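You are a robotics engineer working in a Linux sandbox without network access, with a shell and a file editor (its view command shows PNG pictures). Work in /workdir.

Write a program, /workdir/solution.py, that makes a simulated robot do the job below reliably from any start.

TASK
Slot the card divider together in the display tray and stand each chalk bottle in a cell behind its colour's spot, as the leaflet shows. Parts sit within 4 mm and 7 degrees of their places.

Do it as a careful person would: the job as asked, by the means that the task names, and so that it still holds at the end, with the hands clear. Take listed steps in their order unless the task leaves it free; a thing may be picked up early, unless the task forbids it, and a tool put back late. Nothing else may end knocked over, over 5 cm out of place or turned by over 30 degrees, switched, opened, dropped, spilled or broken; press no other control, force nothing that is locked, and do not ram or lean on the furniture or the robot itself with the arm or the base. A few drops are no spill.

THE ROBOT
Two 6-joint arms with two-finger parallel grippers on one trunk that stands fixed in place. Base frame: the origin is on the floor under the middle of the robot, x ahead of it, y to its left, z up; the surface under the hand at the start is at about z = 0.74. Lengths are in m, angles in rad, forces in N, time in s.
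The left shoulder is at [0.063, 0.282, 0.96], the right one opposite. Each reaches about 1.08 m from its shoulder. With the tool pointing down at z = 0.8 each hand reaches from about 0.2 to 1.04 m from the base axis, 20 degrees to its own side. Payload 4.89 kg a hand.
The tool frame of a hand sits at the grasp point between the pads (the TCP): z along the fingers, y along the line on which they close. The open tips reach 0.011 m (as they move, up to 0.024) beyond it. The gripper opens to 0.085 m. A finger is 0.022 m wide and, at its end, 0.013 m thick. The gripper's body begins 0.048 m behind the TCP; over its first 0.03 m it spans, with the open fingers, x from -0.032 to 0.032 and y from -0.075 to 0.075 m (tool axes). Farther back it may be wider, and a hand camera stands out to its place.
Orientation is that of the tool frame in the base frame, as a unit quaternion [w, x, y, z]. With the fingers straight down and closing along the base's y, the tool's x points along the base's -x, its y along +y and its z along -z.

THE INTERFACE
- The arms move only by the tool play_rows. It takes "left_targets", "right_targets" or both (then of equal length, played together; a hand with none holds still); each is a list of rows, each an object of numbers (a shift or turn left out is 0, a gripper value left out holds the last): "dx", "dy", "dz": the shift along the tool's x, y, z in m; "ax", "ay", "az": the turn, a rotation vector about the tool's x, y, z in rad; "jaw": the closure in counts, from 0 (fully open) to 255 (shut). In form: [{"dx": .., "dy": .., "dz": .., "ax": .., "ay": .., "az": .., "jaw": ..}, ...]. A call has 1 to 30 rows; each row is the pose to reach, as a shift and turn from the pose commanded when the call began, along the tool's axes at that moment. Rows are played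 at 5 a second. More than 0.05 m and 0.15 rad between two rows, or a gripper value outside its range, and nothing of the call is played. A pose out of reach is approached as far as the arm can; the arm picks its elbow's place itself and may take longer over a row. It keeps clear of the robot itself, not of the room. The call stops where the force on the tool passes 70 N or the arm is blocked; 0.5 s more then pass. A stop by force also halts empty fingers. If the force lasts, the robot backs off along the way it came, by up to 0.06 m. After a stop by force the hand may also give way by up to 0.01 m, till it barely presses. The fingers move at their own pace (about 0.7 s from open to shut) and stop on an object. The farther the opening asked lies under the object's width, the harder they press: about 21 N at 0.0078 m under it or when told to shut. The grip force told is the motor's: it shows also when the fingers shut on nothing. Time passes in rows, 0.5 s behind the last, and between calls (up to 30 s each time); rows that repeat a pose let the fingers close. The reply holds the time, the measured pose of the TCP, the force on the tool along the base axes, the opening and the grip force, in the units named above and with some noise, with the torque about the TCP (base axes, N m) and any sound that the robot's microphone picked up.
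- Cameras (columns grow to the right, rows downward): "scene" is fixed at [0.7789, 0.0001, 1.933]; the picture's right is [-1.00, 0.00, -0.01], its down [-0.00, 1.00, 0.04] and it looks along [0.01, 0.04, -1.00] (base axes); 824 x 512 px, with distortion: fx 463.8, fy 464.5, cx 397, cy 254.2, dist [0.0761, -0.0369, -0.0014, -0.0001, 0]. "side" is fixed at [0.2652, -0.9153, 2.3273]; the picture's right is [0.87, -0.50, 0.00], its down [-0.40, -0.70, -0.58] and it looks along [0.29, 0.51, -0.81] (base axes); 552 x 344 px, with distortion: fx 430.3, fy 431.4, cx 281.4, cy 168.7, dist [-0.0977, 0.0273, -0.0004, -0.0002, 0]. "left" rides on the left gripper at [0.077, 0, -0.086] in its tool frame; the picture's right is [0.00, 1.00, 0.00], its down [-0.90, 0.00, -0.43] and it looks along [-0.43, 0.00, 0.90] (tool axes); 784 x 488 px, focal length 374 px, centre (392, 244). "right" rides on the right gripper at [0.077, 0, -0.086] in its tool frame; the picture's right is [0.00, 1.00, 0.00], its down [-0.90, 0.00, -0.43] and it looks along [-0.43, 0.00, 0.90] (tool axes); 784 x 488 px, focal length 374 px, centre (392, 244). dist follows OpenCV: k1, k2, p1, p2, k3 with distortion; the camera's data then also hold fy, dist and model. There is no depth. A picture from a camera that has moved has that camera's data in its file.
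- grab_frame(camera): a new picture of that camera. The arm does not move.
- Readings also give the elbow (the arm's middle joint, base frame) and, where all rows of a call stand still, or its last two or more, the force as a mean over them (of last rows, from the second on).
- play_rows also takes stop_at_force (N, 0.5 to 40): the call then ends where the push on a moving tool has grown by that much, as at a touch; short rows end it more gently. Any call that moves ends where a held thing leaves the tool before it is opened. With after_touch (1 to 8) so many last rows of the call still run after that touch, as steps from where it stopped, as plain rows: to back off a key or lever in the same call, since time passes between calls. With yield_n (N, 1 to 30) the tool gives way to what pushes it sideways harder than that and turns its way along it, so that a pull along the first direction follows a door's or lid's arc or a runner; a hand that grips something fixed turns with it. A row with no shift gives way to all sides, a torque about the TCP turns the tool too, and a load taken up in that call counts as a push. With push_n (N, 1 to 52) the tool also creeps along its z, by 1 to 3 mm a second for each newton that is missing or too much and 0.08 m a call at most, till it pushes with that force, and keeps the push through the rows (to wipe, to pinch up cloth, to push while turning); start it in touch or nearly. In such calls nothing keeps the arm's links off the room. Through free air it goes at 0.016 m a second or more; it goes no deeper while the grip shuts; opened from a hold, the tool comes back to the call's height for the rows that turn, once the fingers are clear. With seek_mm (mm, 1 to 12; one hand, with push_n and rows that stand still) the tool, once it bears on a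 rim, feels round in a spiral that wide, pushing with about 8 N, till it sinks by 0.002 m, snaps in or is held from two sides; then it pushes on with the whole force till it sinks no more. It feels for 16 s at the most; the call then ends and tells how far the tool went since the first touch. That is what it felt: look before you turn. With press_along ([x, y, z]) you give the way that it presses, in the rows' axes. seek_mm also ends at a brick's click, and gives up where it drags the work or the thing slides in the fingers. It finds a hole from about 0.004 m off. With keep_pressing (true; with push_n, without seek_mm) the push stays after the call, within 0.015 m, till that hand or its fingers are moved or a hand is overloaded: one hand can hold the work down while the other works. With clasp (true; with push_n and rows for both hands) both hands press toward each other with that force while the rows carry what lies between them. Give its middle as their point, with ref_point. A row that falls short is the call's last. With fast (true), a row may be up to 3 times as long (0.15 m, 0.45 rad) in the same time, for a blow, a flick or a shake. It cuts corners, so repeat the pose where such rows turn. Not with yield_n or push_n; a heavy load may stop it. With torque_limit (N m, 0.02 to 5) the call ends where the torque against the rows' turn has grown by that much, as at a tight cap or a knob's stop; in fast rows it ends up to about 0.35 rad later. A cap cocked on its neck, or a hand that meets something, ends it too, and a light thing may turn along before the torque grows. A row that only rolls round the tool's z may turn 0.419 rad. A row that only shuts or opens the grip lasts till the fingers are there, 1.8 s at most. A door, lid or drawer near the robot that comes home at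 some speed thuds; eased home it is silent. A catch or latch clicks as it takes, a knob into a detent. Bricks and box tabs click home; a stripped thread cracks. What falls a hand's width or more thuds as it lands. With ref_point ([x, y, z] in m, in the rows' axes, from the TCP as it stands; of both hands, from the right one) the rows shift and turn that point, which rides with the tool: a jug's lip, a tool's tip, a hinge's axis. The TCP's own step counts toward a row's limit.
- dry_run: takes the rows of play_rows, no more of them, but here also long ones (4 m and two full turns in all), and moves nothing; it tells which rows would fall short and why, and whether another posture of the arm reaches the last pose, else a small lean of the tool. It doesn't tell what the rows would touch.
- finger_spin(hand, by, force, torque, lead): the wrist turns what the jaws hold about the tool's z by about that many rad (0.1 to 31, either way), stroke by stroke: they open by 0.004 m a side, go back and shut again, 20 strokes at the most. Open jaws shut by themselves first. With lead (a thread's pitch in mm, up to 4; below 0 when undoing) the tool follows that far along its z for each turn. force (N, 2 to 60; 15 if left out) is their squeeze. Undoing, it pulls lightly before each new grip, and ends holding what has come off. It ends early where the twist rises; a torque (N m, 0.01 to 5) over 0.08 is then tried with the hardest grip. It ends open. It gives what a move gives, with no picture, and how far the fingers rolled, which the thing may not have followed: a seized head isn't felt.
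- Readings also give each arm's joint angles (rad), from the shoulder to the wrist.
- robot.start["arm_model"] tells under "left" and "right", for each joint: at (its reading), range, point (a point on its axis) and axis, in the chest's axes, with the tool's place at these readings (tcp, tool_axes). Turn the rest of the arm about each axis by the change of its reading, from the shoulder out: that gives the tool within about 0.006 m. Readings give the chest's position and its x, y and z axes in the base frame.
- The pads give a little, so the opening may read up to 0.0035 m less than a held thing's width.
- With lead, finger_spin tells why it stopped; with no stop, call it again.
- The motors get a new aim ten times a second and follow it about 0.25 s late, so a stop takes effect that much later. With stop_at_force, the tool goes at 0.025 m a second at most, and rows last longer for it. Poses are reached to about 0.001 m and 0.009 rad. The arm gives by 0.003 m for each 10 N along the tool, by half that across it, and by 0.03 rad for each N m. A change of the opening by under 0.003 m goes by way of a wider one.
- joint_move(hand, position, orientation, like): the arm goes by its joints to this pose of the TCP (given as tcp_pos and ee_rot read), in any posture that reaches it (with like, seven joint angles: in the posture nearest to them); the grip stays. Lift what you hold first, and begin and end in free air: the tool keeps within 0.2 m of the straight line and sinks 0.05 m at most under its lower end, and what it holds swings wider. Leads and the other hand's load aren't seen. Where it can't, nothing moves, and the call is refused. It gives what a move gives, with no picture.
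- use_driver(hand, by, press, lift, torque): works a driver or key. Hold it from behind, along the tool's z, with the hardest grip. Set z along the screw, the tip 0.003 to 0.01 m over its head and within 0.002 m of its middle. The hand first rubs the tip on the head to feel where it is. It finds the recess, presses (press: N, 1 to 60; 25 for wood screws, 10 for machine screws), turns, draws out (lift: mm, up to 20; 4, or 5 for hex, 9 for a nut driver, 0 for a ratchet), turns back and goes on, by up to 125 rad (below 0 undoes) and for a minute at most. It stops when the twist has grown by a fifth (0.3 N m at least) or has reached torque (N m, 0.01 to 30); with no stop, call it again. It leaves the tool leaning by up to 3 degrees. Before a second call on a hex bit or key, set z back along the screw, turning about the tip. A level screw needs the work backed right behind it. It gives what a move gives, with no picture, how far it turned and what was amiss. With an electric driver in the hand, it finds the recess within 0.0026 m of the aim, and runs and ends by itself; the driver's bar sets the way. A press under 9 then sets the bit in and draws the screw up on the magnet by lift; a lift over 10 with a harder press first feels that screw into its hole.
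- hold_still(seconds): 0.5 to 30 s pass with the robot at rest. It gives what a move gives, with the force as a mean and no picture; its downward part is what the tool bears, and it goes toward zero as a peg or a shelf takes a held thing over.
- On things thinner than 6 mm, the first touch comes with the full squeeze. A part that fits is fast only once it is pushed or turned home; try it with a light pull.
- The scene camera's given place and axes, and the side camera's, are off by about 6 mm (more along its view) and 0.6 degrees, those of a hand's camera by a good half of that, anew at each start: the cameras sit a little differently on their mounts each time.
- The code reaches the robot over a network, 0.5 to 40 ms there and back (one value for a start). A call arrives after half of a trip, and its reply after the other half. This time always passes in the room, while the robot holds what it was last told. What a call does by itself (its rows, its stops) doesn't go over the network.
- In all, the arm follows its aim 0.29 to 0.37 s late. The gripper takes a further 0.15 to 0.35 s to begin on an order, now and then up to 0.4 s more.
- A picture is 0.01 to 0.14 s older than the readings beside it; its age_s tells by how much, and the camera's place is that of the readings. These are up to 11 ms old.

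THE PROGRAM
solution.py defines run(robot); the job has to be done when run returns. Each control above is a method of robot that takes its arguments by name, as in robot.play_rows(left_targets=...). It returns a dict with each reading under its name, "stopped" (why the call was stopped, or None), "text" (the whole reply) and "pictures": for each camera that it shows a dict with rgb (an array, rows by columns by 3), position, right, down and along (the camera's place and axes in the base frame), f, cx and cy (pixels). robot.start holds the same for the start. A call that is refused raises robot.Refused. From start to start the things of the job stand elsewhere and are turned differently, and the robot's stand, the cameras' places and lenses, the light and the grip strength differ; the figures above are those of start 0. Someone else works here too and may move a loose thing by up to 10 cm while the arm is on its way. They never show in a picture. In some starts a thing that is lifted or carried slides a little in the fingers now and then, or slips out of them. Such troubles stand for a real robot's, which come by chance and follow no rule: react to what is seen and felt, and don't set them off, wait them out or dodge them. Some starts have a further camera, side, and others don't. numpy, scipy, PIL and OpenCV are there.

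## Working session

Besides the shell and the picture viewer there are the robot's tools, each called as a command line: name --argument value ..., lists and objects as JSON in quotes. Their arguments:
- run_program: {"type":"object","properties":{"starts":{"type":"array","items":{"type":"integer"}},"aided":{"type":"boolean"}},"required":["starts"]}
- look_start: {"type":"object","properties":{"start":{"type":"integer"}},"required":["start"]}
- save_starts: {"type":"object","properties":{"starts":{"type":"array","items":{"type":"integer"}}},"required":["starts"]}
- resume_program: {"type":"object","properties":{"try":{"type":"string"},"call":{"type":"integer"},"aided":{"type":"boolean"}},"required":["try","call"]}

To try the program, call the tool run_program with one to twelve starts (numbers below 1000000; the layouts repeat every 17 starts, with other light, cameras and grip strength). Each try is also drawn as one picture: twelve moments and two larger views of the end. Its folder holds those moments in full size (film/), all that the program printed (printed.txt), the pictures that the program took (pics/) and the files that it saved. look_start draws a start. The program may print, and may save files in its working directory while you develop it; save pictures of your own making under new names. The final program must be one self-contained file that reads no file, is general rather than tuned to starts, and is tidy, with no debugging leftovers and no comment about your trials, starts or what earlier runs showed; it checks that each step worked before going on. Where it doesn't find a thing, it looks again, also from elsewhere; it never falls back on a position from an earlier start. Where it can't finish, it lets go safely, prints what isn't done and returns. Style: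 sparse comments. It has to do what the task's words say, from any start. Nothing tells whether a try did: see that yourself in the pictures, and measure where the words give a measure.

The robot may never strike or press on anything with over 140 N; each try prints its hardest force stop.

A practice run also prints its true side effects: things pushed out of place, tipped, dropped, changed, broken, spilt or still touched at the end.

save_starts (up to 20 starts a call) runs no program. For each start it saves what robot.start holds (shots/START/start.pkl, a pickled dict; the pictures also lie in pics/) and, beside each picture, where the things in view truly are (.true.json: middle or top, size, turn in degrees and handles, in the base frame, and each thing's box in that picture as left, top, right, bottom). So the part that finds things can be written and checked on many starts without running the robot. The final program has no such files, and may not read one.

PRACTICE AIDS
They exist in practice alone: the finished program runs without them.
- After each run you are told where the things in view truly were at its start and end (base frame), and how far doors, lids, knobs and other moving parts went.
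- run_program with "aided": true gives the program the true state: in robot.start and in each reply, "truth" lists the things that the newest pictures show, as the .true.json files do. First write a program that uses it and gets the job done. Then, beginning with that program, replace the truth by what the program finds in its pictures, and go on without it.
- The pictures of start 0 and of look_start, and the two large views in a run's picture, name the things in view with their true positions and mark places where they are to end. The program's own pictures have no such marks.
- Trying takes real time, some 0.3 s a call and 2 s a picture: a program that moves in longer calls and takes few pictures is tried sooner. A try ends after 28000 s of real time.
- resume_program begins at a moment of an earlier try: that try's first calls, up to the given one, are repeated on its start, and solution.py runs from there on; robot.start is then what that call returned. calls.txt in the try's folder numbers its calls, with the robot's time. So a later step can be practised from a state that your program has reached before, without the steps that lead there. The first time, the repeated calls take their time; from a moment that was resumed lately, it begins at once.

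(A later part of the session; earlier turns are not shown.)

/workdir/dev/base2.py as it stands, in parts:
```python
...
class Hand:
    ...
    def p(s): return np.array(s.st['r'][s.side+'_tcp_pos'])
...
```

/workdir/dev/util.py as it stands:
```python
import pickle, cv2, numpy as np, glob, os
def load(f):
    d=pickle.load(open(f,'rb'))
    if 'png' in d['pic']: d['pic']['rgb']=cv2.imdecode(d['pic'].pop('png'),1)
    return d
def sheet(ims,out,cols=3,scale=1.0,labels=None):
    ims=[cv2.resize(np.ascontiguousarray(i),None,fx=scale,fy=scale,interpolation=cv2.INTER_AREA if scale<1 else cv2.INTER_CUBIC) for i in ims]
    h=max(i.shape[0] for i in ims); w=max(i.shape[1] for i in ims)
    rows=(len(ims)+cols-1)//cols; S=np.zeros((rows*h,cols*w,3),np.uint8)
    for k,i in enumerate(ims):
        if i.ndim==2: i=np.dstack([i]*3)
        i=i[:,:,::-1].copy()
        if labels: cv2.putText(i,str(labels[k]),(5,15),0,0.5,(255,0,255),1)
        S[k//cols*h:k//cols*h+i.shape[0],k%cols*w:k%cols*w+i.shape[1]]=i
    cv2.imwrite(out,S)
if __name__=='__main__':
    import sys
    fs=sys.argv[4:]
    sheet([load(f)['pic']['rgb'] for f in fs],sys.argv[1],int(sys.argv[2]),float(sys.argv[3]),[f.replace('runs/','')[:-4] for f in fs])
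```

```bash
cd /workdir; cat > dev/t1.py <<'E'
import sys; sys.path.insert(0,'dev')
from util import *
for r in sorted(glob.glob('runs/008*')):
    out=[]
    for side in ('left','right'):
        d=load(sorted(glob.glob(f'{r}/*{side}_survey.pkl'))[0]); p=d['pic']
        out.append((p['f'],p['cx'],p['cy'],p.get('dist'),np.round(d['R'].T@(p['position']-d['p']),4).tolist(),np.round(d['R'].T@p['along'],3).tolist(),np.median(p['rgb'][200:300].reshape(-1,3),0).tolist()))
    print(r[9:],out[0]); print('       ',out[1])
for r in ['runs/008_start1','runs/008_start6','runs/008_start8']:
    for f in sorted(glob.glob(f'{r}/*hold_hover.pkl')+glob.glob(f'{r}/*slot.pkl')+glob.glob(f'{r}/*over_short.pkl')):
        d=load(f); print(f,d['read']['right_tcp_pos'],d['read']['right_ee_rot'],d['read']['left_tcp_pos'],d['read']['right_force'],[(t['centre'],t['yaw']) for t in d['truth'] if 'long' in t['name']])
fs=[sorted(glob.glob(f'{r}/*left_cal.pkl'))[1] for r in sorted(glob.glob('runs/008*'))]
sheet([load(f)['pic']['rgb'] for f in fs],'v/a.png',4,0.55,[f[5:-4] for f in fs])
E
python3 dev/t1.py
```

```text
start1 (374.4, 392.0, 244.0, None, [0.0763, -0.0001, -0.0867], [-0.43, -0.0, 0.903], [142.0, 134.0, 126.0])
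        (374.4, 392.0, 244.0, None, [0.0772, 0.0009, -0.086], [-0.43, -0.001, 0.903], [110.0, 105.0, 101.0])
start10 (374.4, 392.0, 244.0, None, [0.0777, 0.0, -0.0868], [-0.431, -0.0, 0.902], [113.0, 108.0, 105.0])
        (374.4, 392.0, 244.0, None, [0.0771, -0.0006, -0.086], [-0.43, -0.001, 0.903], [107.0, 95.0, 84.0])
start11 (374.4, 392.0, 244.0, None, [0.077, -0.0003, -0.0864], [-0.43, -0.0, 0.903], [109.0, 105.0, 97.0])
        (374.4, 392.0, 244.0, None, [0.0763, 0.0007, -0.086], [-0.431, -0.001, 0.902], [92.0, 87.0, 82.0])
start12 (374.4, 392.0, 244.0, None, [0.0765, 0.0003, -0.0867], [-0.43, 0.0, 0.903], [136.0, 139.0, 135.0])
        (374.4, 392.0, 244.0, None, [0.0773, 0.0005, -0.0858], [-0.43, -0.001, 0.903], [133.0, 133.0, 131.0])
start15 (374.4, 392.0, 244.0, None, [0.0768, 0.0005, -0.0869], [-0.429, 0.001, 0.903], [115.0, 112.0, 94.0])
        (374.4, 392.0, 244.0, None, [0.0774, 0.0001, -0.086], [-0.429, 0.001, 0.903], [101.0, 99.0, 96.0])
start2 (374.4, 392.0, 244.0, None, [0.077, 0.0004, -0.0867], [-0.429, 0.001, 0.903], [117.0, 110.0, 99.0])
        (374.4, 392.0, 244.0, None, [0.0775, -0.0004, -0.086], [-0.43, 0.0, 0.903], [99.0, 94.0, 92.0])
start3 (374.4, 392.0, 244.0, None, [0.0764, 0.0005, -0.0867], [-0.429, -0.0, 0.903], [142.0, 131.0, 118.0])
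        (374.4, 392.0, 244.0, None, [0.0773, 0.0005, -0.0861], [-0.43, 0.001, 0.903], [90.0, 83.0, 73.0])
start4 (374.4, 392.0, 244.0, None, [0.0765, -0.0, -0.0865], [-0.431, 0.001, 0.903], [75.0, 79.0, 74.0])
        (374.4, 392.0, 244.0, None, [0.0772, 0.0003, -0.0857], [-0.43, -0.001, 0.903], [86.0, 79.0, 77.0])
start5 (374.4, 392.0, 244.0, None, [0.0769, -0.0008, -0.0866], [-0.432, 0.001, 0.902], [108.0, 101.0, 97.0])
        (374.4, 392.0, 244.0, None, [0.0761, -0.0004, -0.0862], [-0.432, -0.001, 0.902], [88.0, 85.0, 80.0])
start6 (374.4, 392.0, 244.0, None, [0.0764, 0.0003, -0.0867], [-0.43, -0.0, 0.903], [95.0, 88.0, 81.0])
        (374.4, 392.0, 244.0, None, [0.0774, 0.0004, -0.0861], [-0.43, -0.001, 0.903], [102.0, 90.0, 81.0])
start7 (374.4, 392.0, 244.0, None, [0.077, 0.0001, -0.0868], [-0.43, 0.0, 0.903], [102.0, 100.0, 92.0])
        (374.4, 392.0, 244.0, None, [0.0773, -0.0009, -0.0864], [-0.43, -0.002, 0.903], [84.0, 83.0, 83.0])
start8 (374.4, 392.0, 244.0, None, [0.0761, -0.0003, -0.0863], [-0.431, 0.001, 0.902], [113.0, 106.0, 96.0])
        (374.4, 392.0, 244.0, None, [0.0767, 0.0007, -0.0861], [-0.431, 0.001, 0.902], [111.0, 110.0, 105.0])
runs/008_start1/018_right_hold_hover.pkl [0.7389, -0.1804, 0.9117] [0.001, 0.71, -0.705, 0.001] [0.7401, -0.0244, 0.822] [0.5, 0.5, 0.3] [([0.74, -0.101, 0.785], -90.0)]
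runs/008_start1/019_left_slot.pkl [0.7373, -0.1799, 0.8215] [0.001, 0.708, -0.706, -0.002] [0.757, -0.0179, 0.9263] [-1.2, 0.7, 0.3] [([0.737, -0.101, 0.785], -90.0)]
runs/008_start1/021_left_hover_short.pkl [0.7373, -0.1799, 0.8215] [0.001, 0.708, -0.706, -0.002] [0.639, 0.2489, 0.8932] [-0.5, 0.9, 0.1] [([0.737, -0.101, 0.785], -90.0)]
runs/008_start1/024_left_over_short.pkl [0.7373, -0.1799, 0.8215] [0.001, 0.708, -0.706, -0.002] [0.7128, -0.0493, 0.8976] [0.1, 0.8, -0.3] [([0.737, -0.101, 0.785], -90.0)]
runs/008_start6/018_right_hold_hover.pkl [0.7399, -0.0779, 0.9127] [0.0, -0.706, 0.708, -0.001] [0.7403, 0.0748, 0.8204] [0.3, -0.4, 0.7] [([0.74, -0.001, 0.785], -90.0)]
runs/008_start6/019_left_slot.pkl [0.7377, -0.0808, 0.8239] [-0.001, -0.706, 0.708, -0.001] [0.7585, 0.0829, 0.9234] [0.0, 0.3, 0.1] [([0.738, -0.001, 0.785], -90.0)]
runs/008_start6/021_left_hover_short.pkl [0.7377, -0.0807, 0.8239] [-0.001, -0.707, 0.708, -0.001] [0.7664, 0.3839, 0.8946] [0.5, 0.8, -0.2] [([0.738, -0.001, 0.785], -90.0)]
runs/008_start6/024_left_over_short.pkl [0.7377, -0.0808, 0.8239] [-0.001, -0.706, 0.708, -0.001] [0.7129, 0.0536, 0.9027] [0.6, 0.4, 0.8] [([0.738, -0.001, 0.785], -90.0)]
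runs/008_start8/018_right_hold_hover.pkl [0.8387, -0.178, 0.9114] [0.0, 0.708, -0.706, 0.001] [0.8403, -0.0238, 0.8206] [-0.5, 0.3, 0.5] [([0.84, -0.101, 0.785], -90.0)]
runs/008_start8/019_left_slot.pkl [0.839, -0.1789, 0.8222] [-0.001, 0.708, -0.707, 0.001] [0.8434, -0.0116, 0.925] [0.2, 0.8, 0.5] [([0.839, -0.101, 0.785], -90.0)]
runs/008_start8/021_left_hover_short.pkl [0.8391, -0.1791, 0.8222] [0.0, 0.708, -0.707, 0.001] [0.7514, 0.1456, 0.8936] [0.2, 0.0, -0.3] [([0.839, -0.101, 0.785], -90.0)]
runs/008_start8/024_left_over_short.pkl [0.839, -0.1794, 0.8221] [0.0, -0.707, 0.707, -0.001] [0.8132, -0.0478, 0.9009] [-0.7, 0.0, 0.0] [([0.839, -0.102, 0.785], -90.0)]
```

View /workdir/v/a.png

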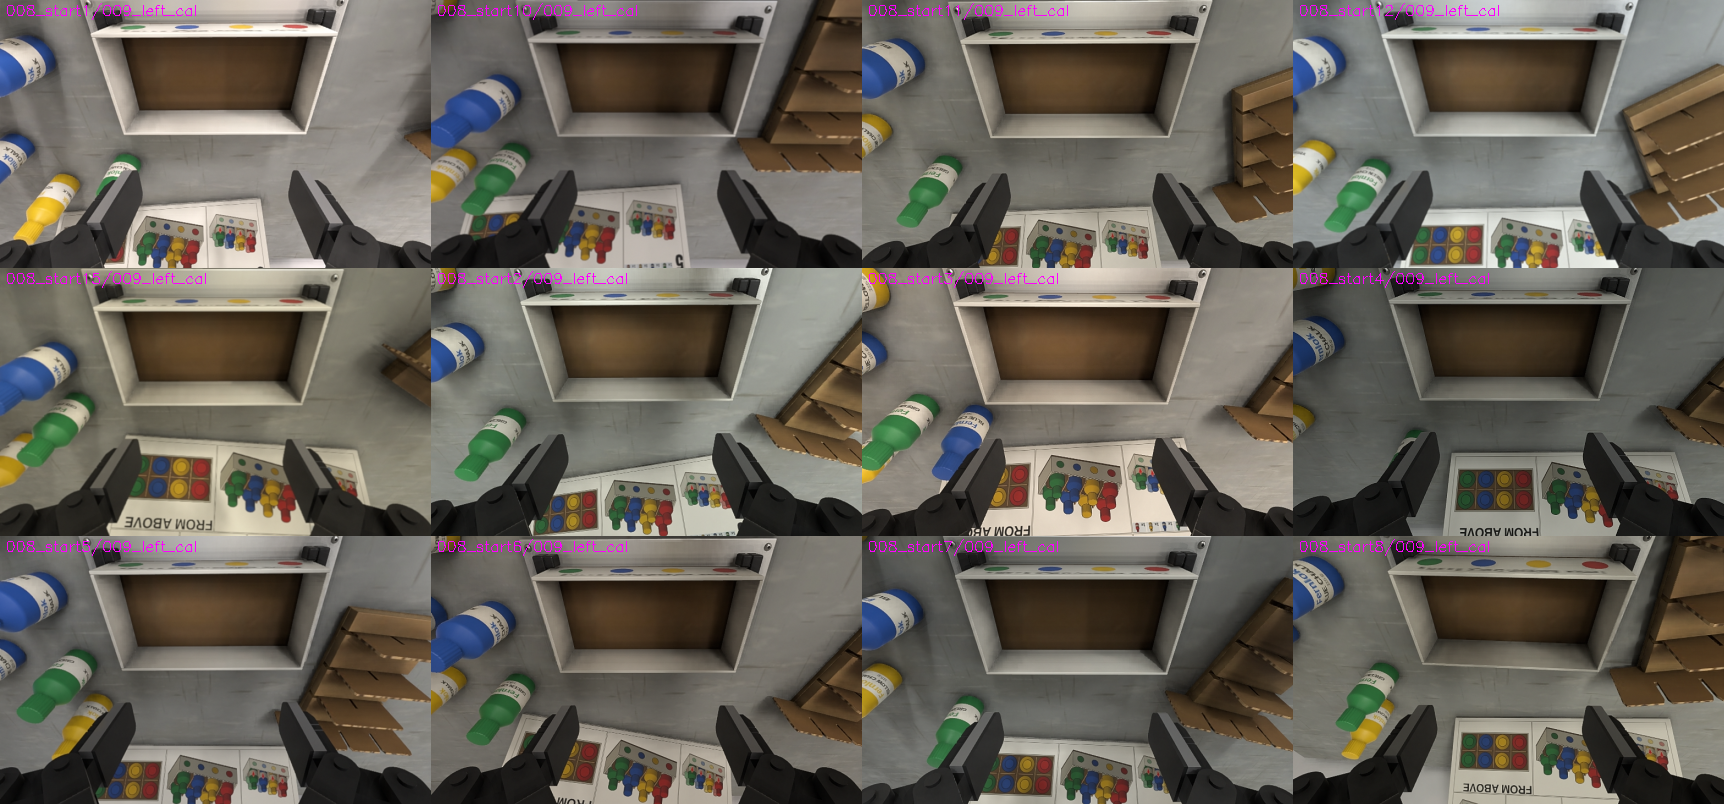

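```bash
cd /workdir; cat > dev/t2.py <<'E'
import sys; sys.path.insert(0,'dev')
from util import *
fs=['runs/008_start4/009_left_cal.pkl','runs/008_start15/009_left_cal.pkl','runs/008_start3/004_right_cal.pkl','runs/008_start6/002_right_survey.pkl','runs/008_start7/001_left_survey.pkl','runs/008_start12/020_left_face_short.pkl']
H=np.zeros((500,500))
ims=[]
for f in sorted(glob.glob('runs/008*/0[0-2]*.pkl')):
    rgb=load(f)['pic']['rgb']; l=np.log(cv2.GaussianBlur(rgb.astype(np.float32),(0,0),1)+6)
    a,b=l[...,0]-l[...,1],l[...,2]-l[...,1]; ok=l.max(2)>np.log(40)
    n=ok&(np.hypot(a,b)<0.3); a0,b0=np.median(a[n]),np.median(b[n])
    h,_,_=np.histogram2d((b-b0)[ok],(a-a0)[ok],500,[[-2.5,2.5],[-2.5,2.5]]); H+=h
im=cv2.applyColorMap((np.log1p(H)/np.log1p(H).max()*255).astype(np.uint8),cv2.COLORMAP_JET); im=cv2.resize(im,None,fx=2,fy=2)
for v in np.arange(-2,2.1,0.5):
    k=int((v+2.5)*200); cv2.line(im,(k,0),(k,999),(255,255,255),1); cv2.line(im,(0,k),(999,k),(255,255,255),1); cv2.putText(im,'%.1f'%v,(k+2,12),0,0.45,(255,255,255)); cv2.putText(im,'%.1f'%v,(2,k-2),0,0.45,(255,255,255))
cv2.imwrite('v/a.png',im[100:900,100:950])
E
python3 dev/t2.py
```

```text
(no output)
```

View /workdir/v/a.png

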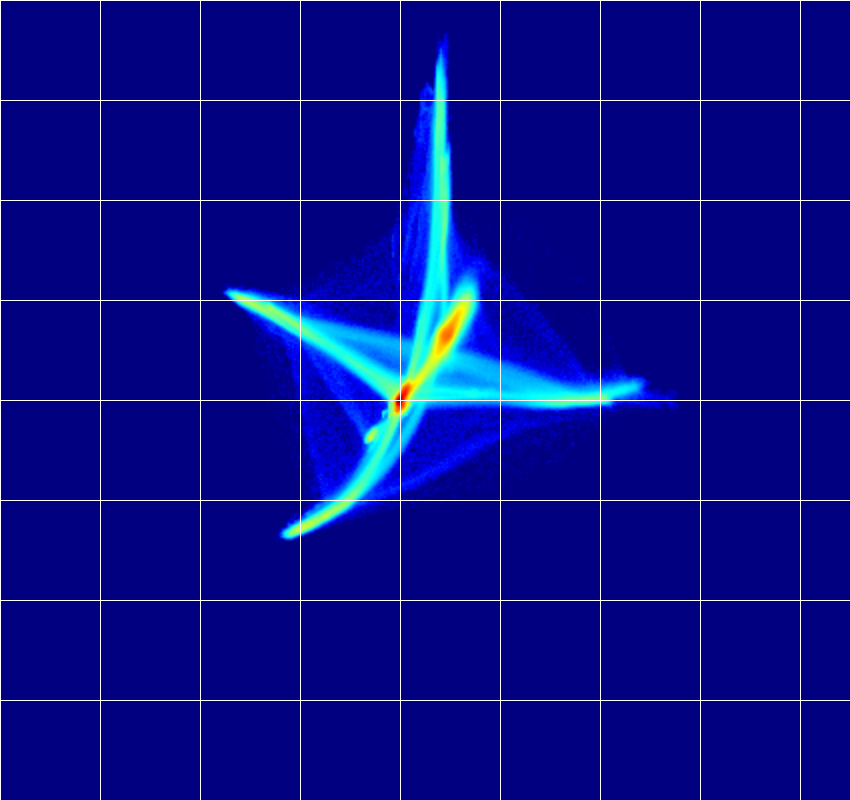

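```bash
cd /workdir; mkdir -p src; cat > src/a_base.py <<'E'
"""Builds the card divider in the display tray and fills its cells with the chalk bottles."""
import itertools

import cv2
import numpy as np
from scipy.spatial.transform import Rotation

UP = np.array([0.0, 0.0, 1.0])
FLIP = np.diag([-1.0, 1.0, -1.0])
LENS = np.array([0.077, 0.0, -0.086])

TABLE = 0.74
RIM = 0.804
TRAY_DEPTH = 0.054
TRAY_HALF = np.array([0.052, 0.105])
WALL = 0.003
PITCH = 0.053
CARD = 0.003
STRIP_HEIGHT = 0.07
LONG, SHORT = 0.207, 0.101
GROOVES = (0.0825, -0.0825, -0.0275, 0.0275)
GROOVE_FLOOR = 0.008
BLOCK = np.array([0.22, 0.12, 0.024])


def rot(vector):
    return Rotation.from_rotvec(vector).as_matrix()


def rotvec(matrix):
    return Rotation.from_matrix(matrix).as_rotvec()


def unit(v):
    return v / np.maximum(np.linalg.norm(v, axis=-1, keepdims=True), 1e-12)


def wrap(degrees):
    return (degrees + 180) % 360 - 180


def flat(yaw):
    return np.array([np.cos(np.radians(yaw)), np.sin(np.radians(yaw)), 0.0])


def heading(v):
    return np.degrees(np.arctan2(v[1], v[0]))


def turn(yaw):
    return rot(UP * np.radians(yaw))


def at_height(p, z):
    return np.array([p[0], p[1], z])


def box(low, high):
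    return np.array(list(itertools.product(*zip(low, high))), float)


def tool(yaw=0.0, lean=0.0, roll=0.0):
    """Tool axes: straight down at zero, the fingers pointing towards yaw when leaning."""
    return Rotation.from_euler("ZYX", [yaw, -lean, roll], degrees=True).as_matrix() @ FLIP


def tool_angles(axes):
    return Rotation.from_matrix(axes @ FLIP).as_euler("ZYX", degrees=True) * [1, -1, 1]


def tip_reach(width):
    return 0.011 + 0.013 * np.sqrt(max(0.0, 1 - (width / 0.0856) ** 2))


def finger_boxes(width):
    """Corners of the pads and the links behind them, in the tool frame."""
    tip, y = tip_reach(width), width / 2
    parts = [box([-0.011, y, tip - 0.038], [0.011, y + 0.014, tip]),
             box([-0.02, y - 0.002, tip - 0.062], [0.02, y + 0.031, tip - 0.036]),
             box([-0.02, 0.0, -0.06], [0.02, y + 0.036, -0.047])]
    return parts + [part * [1, -1, 1] for part in parts]


E
cat > src/b_view.py <<'E'
# Hue as the angle of (log red/green, log blue/green), its leeway, and the least and most chroma.
PAINTS = {"red": (-3, 20, 0.5, 9), "yellow": (-80, 11, 0.65, 9), "green": (-147, 25, 0.35, 9),
          "blue": (127, 25, 0.4, 9), "brown": (-55, 13, 0.22, 0.9)}
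OPPONENTS = {"red": (1, -0.5, -0.5), "yellow": (0.5, 0.5, -1), "green": (-0.7, 1, -0.3),
             "blue": (-0.7, -0.3, 1), "brown": (1, 0, -1), "light": (0.3, 0.4, 0.3)}


class View:
    """A picture with its camera; mount is the measured error of a hand camera's given place."""

    def __init__(self, picture, mount=None, width=None):
        self.given_place = np.array(picture["position"], float)
        given = np.array([picture[k] for k in ("right", "down", "along")], float)
        self.given_axes = Rotation.from_matrix(given).as_matrix()
        self.focal = np.array([picture["f"], picture.get("fy", picture["f"])])
        self.middle = np.array([picture["cx"], picture["cy"]]) - 0.5
        rgb = np.asarray(picture["rgb"])
        if picture.get("dist") is not None:
            lens = np.array([[self.focal[0], 0, self.middle[0]], [0, self.focal[1], self.middle[1]], [0, 0, 1]])
            rgb = cv2.undistort(rgb, lens, np.array(picture["dist"], float))
        self.shape = rgb.shape[:2]
        self.set_mount(np.zeros(6) if mount is None else mount)
        self.free = np.ones(self.shape, bool) if width is None else ~self._fingers(width)
        self._balance(cv2.GaussianBlur(rgb.astype(np.float32), (0, 0), 0.7))
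        self.cache = {}

    def set_mount(self, mount):
        self.mount = np.array(mount)
        self.place = self.given_place + self.given_axes.T @ mount[:3]
        self.axes = rot(mount[3:]) @ self.given_axes

    def tool_pose(self):
        sine = 0.4305
        cosine = np.sqrt(1 - sine ** 2)
        axes = self.given_axes.T @ np.array([[0, 1, 0], [-cosine, 0, -sine], [-sine, 0, cosine]])
        return self.given_place - axes @ LENS, axes

    def _fingers(self, width):
        p, axes = self.tool_pose()
        hidden = self.render([p + part @ axes.T for part in finger_boxes(width)])
        grow = 7 if self.mount.any() else 25
        return cv2.dilate(hidden.astype(np.uint8), np.ones((grow, grow), np.uint8)) > 0

    def _balance(self, rgb):
        some = np.log(rgb[::4, ::4][self.free[::4, ::4]] + 6)
        some = some[some[:, 1] > np.log(35)] if (some[:, 1] > np.log(35)).any() else some
        tint, cast = some - some[:, 1:2], np.zeros(3)
        for radius in (0.28, 0.15, 0.08):
            grey = np.linalg.norm(tint - cast, axis=1) < radius
            if grey.sum() > 100:
                cast = np.median(tint[grey], axis=0)
        self.rgb = rgb * (np.exp(-cast) * 110 / np.exp(np.median(some[:, 1]))).astype(np.float32)

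    def channel(self, name):
        if name not in self.cache:
            self.cache[name] = self.rgb @ np.array(OPPONENTS[name], np.float32)
        return self.cache[name]

    def mask(self, paint):
        if "hue" not in self.cache:
            log = np.log(cv2.GaussianBlur(self.rgb, (0, 0), 0.8) + 6)
            a, b = log[..., 0] - log[..., 1], log[..., 2] - log[..., 1]
            self.cache["hue"] = np.degrees(np.arctan2(b, a)), np.hypot(a, b)
        if ("mask", paint) not in self.cache:
            hue, chroma = self.cache["hue"]
            aim, leeway, least, most = PAINTS[paint]
            found = (np.abs(wrap(hue - aim)) < leeway) & (chroma > least) & (chroma < most) & self.free
            speck = np.ones((3, 3), np.uint8)
            self.cache["mask", paint] = cv2.morphologyEx(found.astype(np.uint8), cv2.MORPH_OPEN, speck) > 0
        return self.cache["mask", paint]

    def pixel(self, points):
        local = (np.asarray(points) - self.place) @ self.axes.T
        return local[..., :2] / np.maximum(local[..., 2:], 0.005) * self.focal + self.middle

    def rays(self, pixels):
        xy = (np.asarray(pixels, float) - self.middle) / self.focal
        return unit(np.concatenate([xy, np.ones_like(xy[..., :1])], axis=-1) @ self.axes)

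    def on_level(self, pixels, z):
        rays = self.rays(pixels)
        return self.place + rays * (z - self.place[2]) / np.minimum(rays[..., 2:], -1e-3)

    def sees(self, points, border=3):
        u, v = np.moveaxis(np.rint(self.pixel(points)).astype(int), -1, 0)
        rows, columns = self.shape
        inside = (u >= border) & (u < columns - border) & (v >= border) & (v < rows - border)
        return inside & self.free[np.clip(v, 0, rows - 1), np.clip(u, 0, columns - 1)]

    def sample(self, image, pixels):
        pixels = np.asarray(pixels, np.float32)
        grid = pixels.reshape(len(pixels), -1, 2)
        values = cv2.remap(np.asarray(image, np.float32), grid, None, cv2.INTER_LINEAR, borderMode=cv2.BORDER_REPLICATE)
        return values.reshape(pixels.shape[:-1])

    def render(self, bodies, shrink=1):
        """The silhouette of convex bodies, each given by its corners."""
        image = np.zeros((-(-self.shape[0] // shrink), -(-self.shape[1] // shrink)), np.uint8)
        for corners in bodies:
            pixels = np.clip(self.pixel(corners) / shrink, -4000, 4000)
            cv2.fillConvexPoly(image, cv2.convexHull(np.rint(pixels * 16).astype(np.int32)), 1, shift=4)
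        return image > 0

    def blobs(self, paint, least_area, z, bridge=1):
        """Patches of a colour, each with its pixels and where they would lie at height z."""
        mask = self.mask(paint)
        count, labels = cv2.connectedComponents(cv2.dilate(mask.astype(np.uint8), np.ones((bridge, bridge), np.uint8)))
        labels[~mask] = 0
        found = []
        for label in np.flatnonzero(np.bincount(labels.ravel(), minlength=count) > 20):
            if label:
                pixels = np.argwhere(labels == label)[:, ::-1]
                points = self.on_level(pixels, z)
                middle = np.median(points, axis=0)
                area = len(pixels) * (np.linalg.norm(middle - self.place) / self.focal[0]) ** 2
                if area > least_area and 0.4 < middle[0] < 1.35 and abs(middle[1]) < 0.9:
                    found.append((labels == label, points))
        return found


class Edge:
    """Model points on an edge, with the channel that is higher towards the inner points."""

    def __init__(self, view, points, tangents, inner, channel, usable=True):
        self.view, self.channel = view, channel
        self.pixels = view.pixel(points)
        self.points, self.tangents, self.inner, self.usable = points, tangents, inner, usable

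    def search(self, reach):
        view = self.view
        along = unit(view.pixel(self.points + 1e-4 * self.tangents) - self.pixels)
        normals = along[:, ::-1] * [1, -1]
        normals *= np.where(np.sum(normals * (view.pixel(self.inner) - self.pixels), axis=1) < 0, -1, 1)[:, None]
        steps = np.arange(-reach - 1, reach + 1.01, 0.5)
        grid = self.pixels[:, None] + steps[:, None] * normals[:, None]
        image = view.channel(self.channel)
        profile = np.mean([view.sample(image, grid + side * along[:, None]) for side in (-1.5, 0, 1.5)], axis=0)
        slope, steps = profile[:, 2:] - profile[:, :-2], steps[1:-1]
        peaks = (slope[:, 1:-1] >= slope[:, :-2]) & (slope[:, 1:-1] >= slope[:, 2:])
        score = slope[:, 1:-1] * peaks * np.exp(-0.5 * (steps[1:-1] / reach) ** 2)
        best, rows = score.argmax(axis=1) + 1, np.arange(len(slope))
        before, top, after = (slope[rows, best + k] for k in (-1, 0, 1))
        offset = steps[best] + 0.25 * np.clip((before - after) / np.minimum(before - 2 * top + after, -1e-6), -1, 1)
        wanted = view.sees(self.points) & self.usable
        weight = np.clip((top - 1.5) / 4, 0, 1) * (score.max(axis=1) > 0) * wanted
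        return self.pixels + offset[:, None] * normals, normals, weight, wanted


def line(a, b, count, trim=0.04):
    points = a + np.linspace(trim, 1 - trim, count)[:, None] * (b - a)
    return points, np.tile(unit(b - a), (count, 1))


def fit_edges(model, guess, spread, reaches):
    """Moves the parameters till model(parameters) lies on the pictures' edges.

    Gives the parameters, their standard errors and the share of the visible edge points that agree.
    """
    guess, spread = np.array(guess, float), np.array(spread, float)
    x = guess.copy()
    for reach in reaches:
        marks, normals, weight, wanted = (np.concatenate(part) for part in zip(*[e.search(reach) for e in model(x)]))

        def misses(at):
            return np.sum((np.concatenate([e.pixels for e in model(at)]) - marks) * normals, axis=1)

        start = misses(x)
        slopes = np.stack([(misses(x + 0.01 * step) - start) / 0.01 for step in np.diag(spread)], axis=1)
        change, miss = np.zeros(len(x)), start
        for scale in np.geomspace(reach, max(0.5, reach / 6), 6):
            trust = weight / (1 + (miss / scale) ** 2) ** 2
            normal = slopes.T @ (slopes * trust[:, None]) + np.eye(len(x))
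            change = -np.linalg.solve(normal, slopes.T @ (trust * start) + (x - guess) / spread)
            miss = start + slopes @ change
        x = x + change * spread
    agreeing = np.sum((np.abs(miss) < 1.2) & (weight > 0.1)) / max(wanted.sum(), 12)
    return x, np.sqrt(np.diag(np.linalg.inv(normal))) * spread, agreeing


def climb(score, start, steps, halvings=3):
    x, steps = np.array(start, float), np.array(steps, float)
    best = score(x)
    for _ in range(halvings + 1):
        for _ in range(25):
            before = best
            for step in np.vstack([np.diag(steps), -np.diag(steps)]):
                value = score(x + step)
                if value > best:
                    x, best = x + step, value
            if best == before:
                break
        steps = steps / 2
    return best, x


def overlap(a, b):
    return np.count_nonzero(a & b) / max(np.count_nonzero(a | b), 1)


E
cat > src/c_tray.py <<'E'
class Tray:
    """Its frame lies in the middle of the rim, x from the spots' wall to the back and y to the left."""

    def __init__(self, x, y, z=RIM, yaw=0.0):
        self.values = np.array([x, y, z, yaw], float)
        self.middle, self.yaw, self.axes = self.values[:3], yaw, turn(yaw)
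        self.floor = z - TRAY_DEPTH

    def point(self, x, y, z=0.0):
        return self.middle + self.axes @ [x, y, z]

    def local(self, points):
        return (np.asarray(points) - self.middle) @ self.axes

    def corners(self, z=0.0, grow=0.0):
        x, y = TRAY_HALF + grow
        return np.array([self.point(i * x, j * y, z) for i, j in ((1, 1), (1, -1), (-1, -1), (-1, 1))])

    def covers(self, p, grow=0.0):
        return bool(np.all(np.abs(self.local(p)[:2]) < TRAY_HALF + grow))

    def cell(self, row, column):
        return self.point((0.5 - row) * PITCH, (1.5 - column) * PITCH, -TRAY_DEPTH)

    def within(self, view, points, z, margin):
        """Whether the lines of sight to the points cross the tray's inside at height z."""
        rays = points - view.place
        crossing = view.place + rays * (z - view.place[2]) / np.minimum(rays[:, 2:], -1e-6)
        return np.all(np.abs(self.local(crossing)[:, :2]) < TRAY_HALF - margin, axis=1)

    def edges(self, view):
        top, bottom, outer = self.corners(), self.corners(-TRAY_DEPTH), self.corners(0, WALL)
        found = []
        for i in range(4):
            count = 24 if i % 2 == 0 else 48
            points, tangents = line(bottom[i], bottom[i - 1], 72 - count)
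            found.append(Edge(view, points, tangents, self.point(0, 0, -TRAY_DEPTH), "brown",
                              self.within(view, points, self.middle[2], 0.002)))
            points, tangents = line(top[i], top[i - 1], 72 - count)
            found.append(Edge(view, points, tangents, outer[i], "light"))
        return found


def find_tray(view):
    """The tray by its brown floor, seen through the opening."""
    best, found = 0.7, None
    for patch, points in view.blobs("brown", 0.003, RIM - TRAY_DEPTH):
        patch, free = patch[::2, ::2], view.free[::2, ::2]

        def score(x):
            tray = Tray(x[0], x[1], RIM, x[2])
            floor = view.render([tray.corners(-TRAY_DEPTH)], 2) & view.render([tray.corners()], 2)
            return overlap(floor & free, patch)

        middle = np.median(points, axis=0)
        start = max(([middle[0], middle[1], yaw] for yaw in range(-75, 90, 15)), key=score)
        value, x = climb(score, start, [0.01, 0.01, 6])
        tray = Tray(x[0], x[1], RIM, x[2])
        if value > best - 0.2 and view.sees(tray.corners()).sum() >= 3:
            x, _, agreeing = fit_edges(lambda t: Tray(*t).edges(view), tray.values, [0.01, 0.01, 0.002, 3], (6, 3, 2))
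            if agreeing > 0.4 and value > best:
                best, found = value, Tray(*x)
    return found


def calibrate(tray, groups, reaches=(10, 6, 4, 2.5, 2)):
    """Fits the tray and, for each group of views, the mount of the camera that took them."""
    def model(x):
        edges = []
        for k, views in enumerate(groups):
            for view in views:
                view.set_mount(x[4 + 6 * k:10 + 6 * k])
                edges += Tray(*x[:4]).edges(view)
        return edges

    guess = np.concatenate([tray.values] + [views[0].mount for views in groups])
    spread = [0.01, 0.01, 0.003, 2] + ([0.004] * 3 + [0.008] * 3) * len(groups)
    x, errors, agreeing = fit_edges(model, guess, spread, reaches)
    model(x)
    return Tray(*x[:4]), errors, agreeing


E
cat > dev/lib.py <<'E'
import glob as _g
exec(''.join(open(f).read() for f in sorted(_g.glob('/workdir/src/[a-f]_*.py'))))
from util import *
def vw(d,mount=None): return View(d['pic'],mount,d['w'])
def true(d,name): return [t for t in d['truth'] if name in t['name']]
def draw(view,edges,reach=2,scale=1):
    im=np.clip(view.rgb,0,255).astype(np.uint8); im=cv2.resize(im,None,fx=scale,fy=scale,interpolation=cv2.INTER_CUBIC)
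    for e in edges:
        m,n,w,want=e.search(reach)
        for p,q,ww,k in zip(e.pixels,m,w,want):
            if k and np.abs(p).max()<2000: cv2.circle(im,tuple(np.rint((p+0.5)*scale-0.5).astype(int).tolist()),1,(0,255,0) if ww>0.1 and np.linalg.norm(p-q)<1.2 else (255,0,0),-1)
    return im
np.set_printoptions(suppress=True,linewidth=200,precision=2)
E
cat > dev/t3.py <<'E'
import sys,time; sys.path.insert(0,'dev')
from lib import *
ims=[]; M={}
for r in sorted(glob.glob('runs/008*'))+['runs/007_start9']:
    t0=time.time(); out=[]
    for f in ('001_left_survey','002_right_survey'):
        d=load(f'{r}/{f}.pkl'); t=find_tray(vw(d)); 
        if t: tray=t
        T=np.array(true(load(glob.glob(f'{r}/004*')[0]),'tray')[0]['centre']); T[2]=0.804
        out.append(None if t is None else np.r_[(t.middle-T)*1000,t.yaw].round(1))
    t1=time.time()
    G=[[vw(load(f)) for f in sorted(glob.glob(f'{r}/*{s}_cal.pkl'))] for s in ('left','right')]
    res=[]
    for g in G:
        t,err,ag=calibrate(tray,[g]); res.append(np.r_[(t.middle-T)*1000,t.yaw,ag].round(2))
    t,err,ag=calibrate(t,G,(3,2))
    print(r[9:],*out,'|',*res,'|',((t.middle-T)*1000).round(2),G[0][0].mount*1000,'%.1f %.1f'%(t1-t0,time.time()-t1))
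    M[r]=dict(left=G[0][0].mount,right=G[1][0].mount,tray=t.values)
    if len(ims)<6:
        v=G[len(ims)%2][len(ims)%5]; im=draw(v,t.edges(v)); im[~v.free]//=2; im[~v.free,2]+=80; ims.append(im)
print(err*1000)
pickle.dump(M,open('dev/mounts.pkl','wb'))
sheet(ims,'v/a.png',3,0.8)
E
python3 dev/t3.py
```

```text
start1 [-23.3 358.9 -12.3 -70. ] [ 5.4 -0.6 -5.1 -0. ] | [ 0.05  0.18  1.15 -0.03  0.85] [-0.97  0.63  0.4  -0.12  0.8 ] | [-0.46  0.48  1.52] [ 0.56 -1.9   0.63 11.62  5.6  -5.66] 0.4 2.0
start10 [ 3.9 -1.2 -4.   0.1] [ 6.   1.1 -4.5  0.1] | [-0.95 -0.22 -0.    0.59  0.76] [-0.56 -0.94 -0.94 -0.16  0.87] | [-0.71 -0.72 -1.1 ] [-2.57 -2.81 -3.03  4.57 -6.4   2.59] 0.5 2.0
start11 None [ 7.   0.3 -7.  -0.1] | [ 0.22 -0.42 -0.13 -0.38  0.84] [ 0.12  0.24 -0.48 -0.1   0.76] | [ 0.17 -0.08  0.09] [ -2.9   -2.35  -1.29   0.11   1.92 -11.63] 0.5 2.4
start12 None [-0.1 -0.3 -8.4 -0.4] | [-0.44  0.41 -0.34 -0.38  0.76] [-1.21  0.1  -0.35  0.14  0.76] | [-0.94  0.23 -0.08] [ 0.62 -1.01  2.92  2.16 -5.63  3.44] 0.3 2.1
start15 None [-0.  -2.5 -4.1 -0.1] | [-0.86  0.45 -0.98 -0.44  0.87] [-1.7  -0.2   0.11  0.02  0.76] | [-1.39 -0.   -0.69] [-0.15 -3.52 -2.97  4.57 -6.77 -0.77] 0.5 2.1
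start2 [-0.8 -4.7  0.   0.2] [-4.9  4.7 -3.2 -0.5] | [-0.87  0.64  0.37 -0.19  0.75] [-1.08 -0.27 -0.82 -0.79  0.73] | [-1.02 -0.04 -0.85] [  2.61   0.21   0.11   4.84  -2.9  -13.31] 0.4 2.3
start3 None [-0.8  4.6 -3.   0.2] | [-0.01  0.45  0.28 -0.72  0.88] [-1.14  0.5  -0.38 -0.38  0.79] | [-0.87  0.53  1.3 ] [ -1.56  -0.99   1.17   5.21  -4.34 -15.29] 0.4 2.0
start4 None [ 0.6 -3.1 -3.6 -0. ] | [ 0.09  0.25  0.95 -0.02  0.77] [-0.67  0.08  0.57 -0.11  0.75] | [-0.46  0.15  1.26] [-3.19  0.72 -1.15 12.75 -3.   -0.15] 0.4 2.4
start5 None [ -0.3  -3.  -10.6   0.1] | [-0.15 -0.38 -0.11 -0.22  0.76] [ 0.73  0.1   0.55 -0.32  0.73] | [ 0.09 -0.25 -0.14] [ 5.18  1.41  0.23  2.96  3.8  -9.8 ] 0.5 2.4
start6 [ 3.9  0.3 -7.7  0.1] [-1.5  1.1 -3.9 -0.3] | [-0.09  0.22  0.34 -0.18  0.79] [-1.1  -0.01 -0.02  0.25  0.76] | [-0.51  0.12  0.61] [-1.12 -2.17 -7.06  5.62  0.62 -0.23] 0.5 2.3
start7 None [-4.6 -3.4  2.1 -0.5] | [-1.08  0.08  0.23 -0.09  0.78] [-1.07 -0.89  0.39 -0.16  0.79] | [-1.01 -0.19 -0.08] [-0.24 -5.38  0.83  7.71 -0.63  0.36] 0.6 2.0
start8 None [-1.5  4.1 -0.2 -0.2] | [ 0.61  0.63  0.37 -0.45  0.8 ] [ 0.13  1.32 -0.74  0.2   0.76] | [0.12 1.28 1.82] [ 0.55  0.63 -0.63  0.53  5.66 -2.16] 0.4 1.8
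start9 [ 3.9 -2.4  4.7  0.1] None | [-0.08 -0.78  0.19 -0.03  0.78] [ 0.4  -0.08 -0.64  0.24  0.75] | [ 0.38 -0.18 -0.34] [-0.91 -4.24  2.19 -0.08 -8.45 -3.73] 0.4 2.3
[ 0.06  0.04  0.27 65.62  0.42  0.33  0.26  1.13  1.45  1.16  0.39  0.33  0.27  1.08  1.42  1.16]
```

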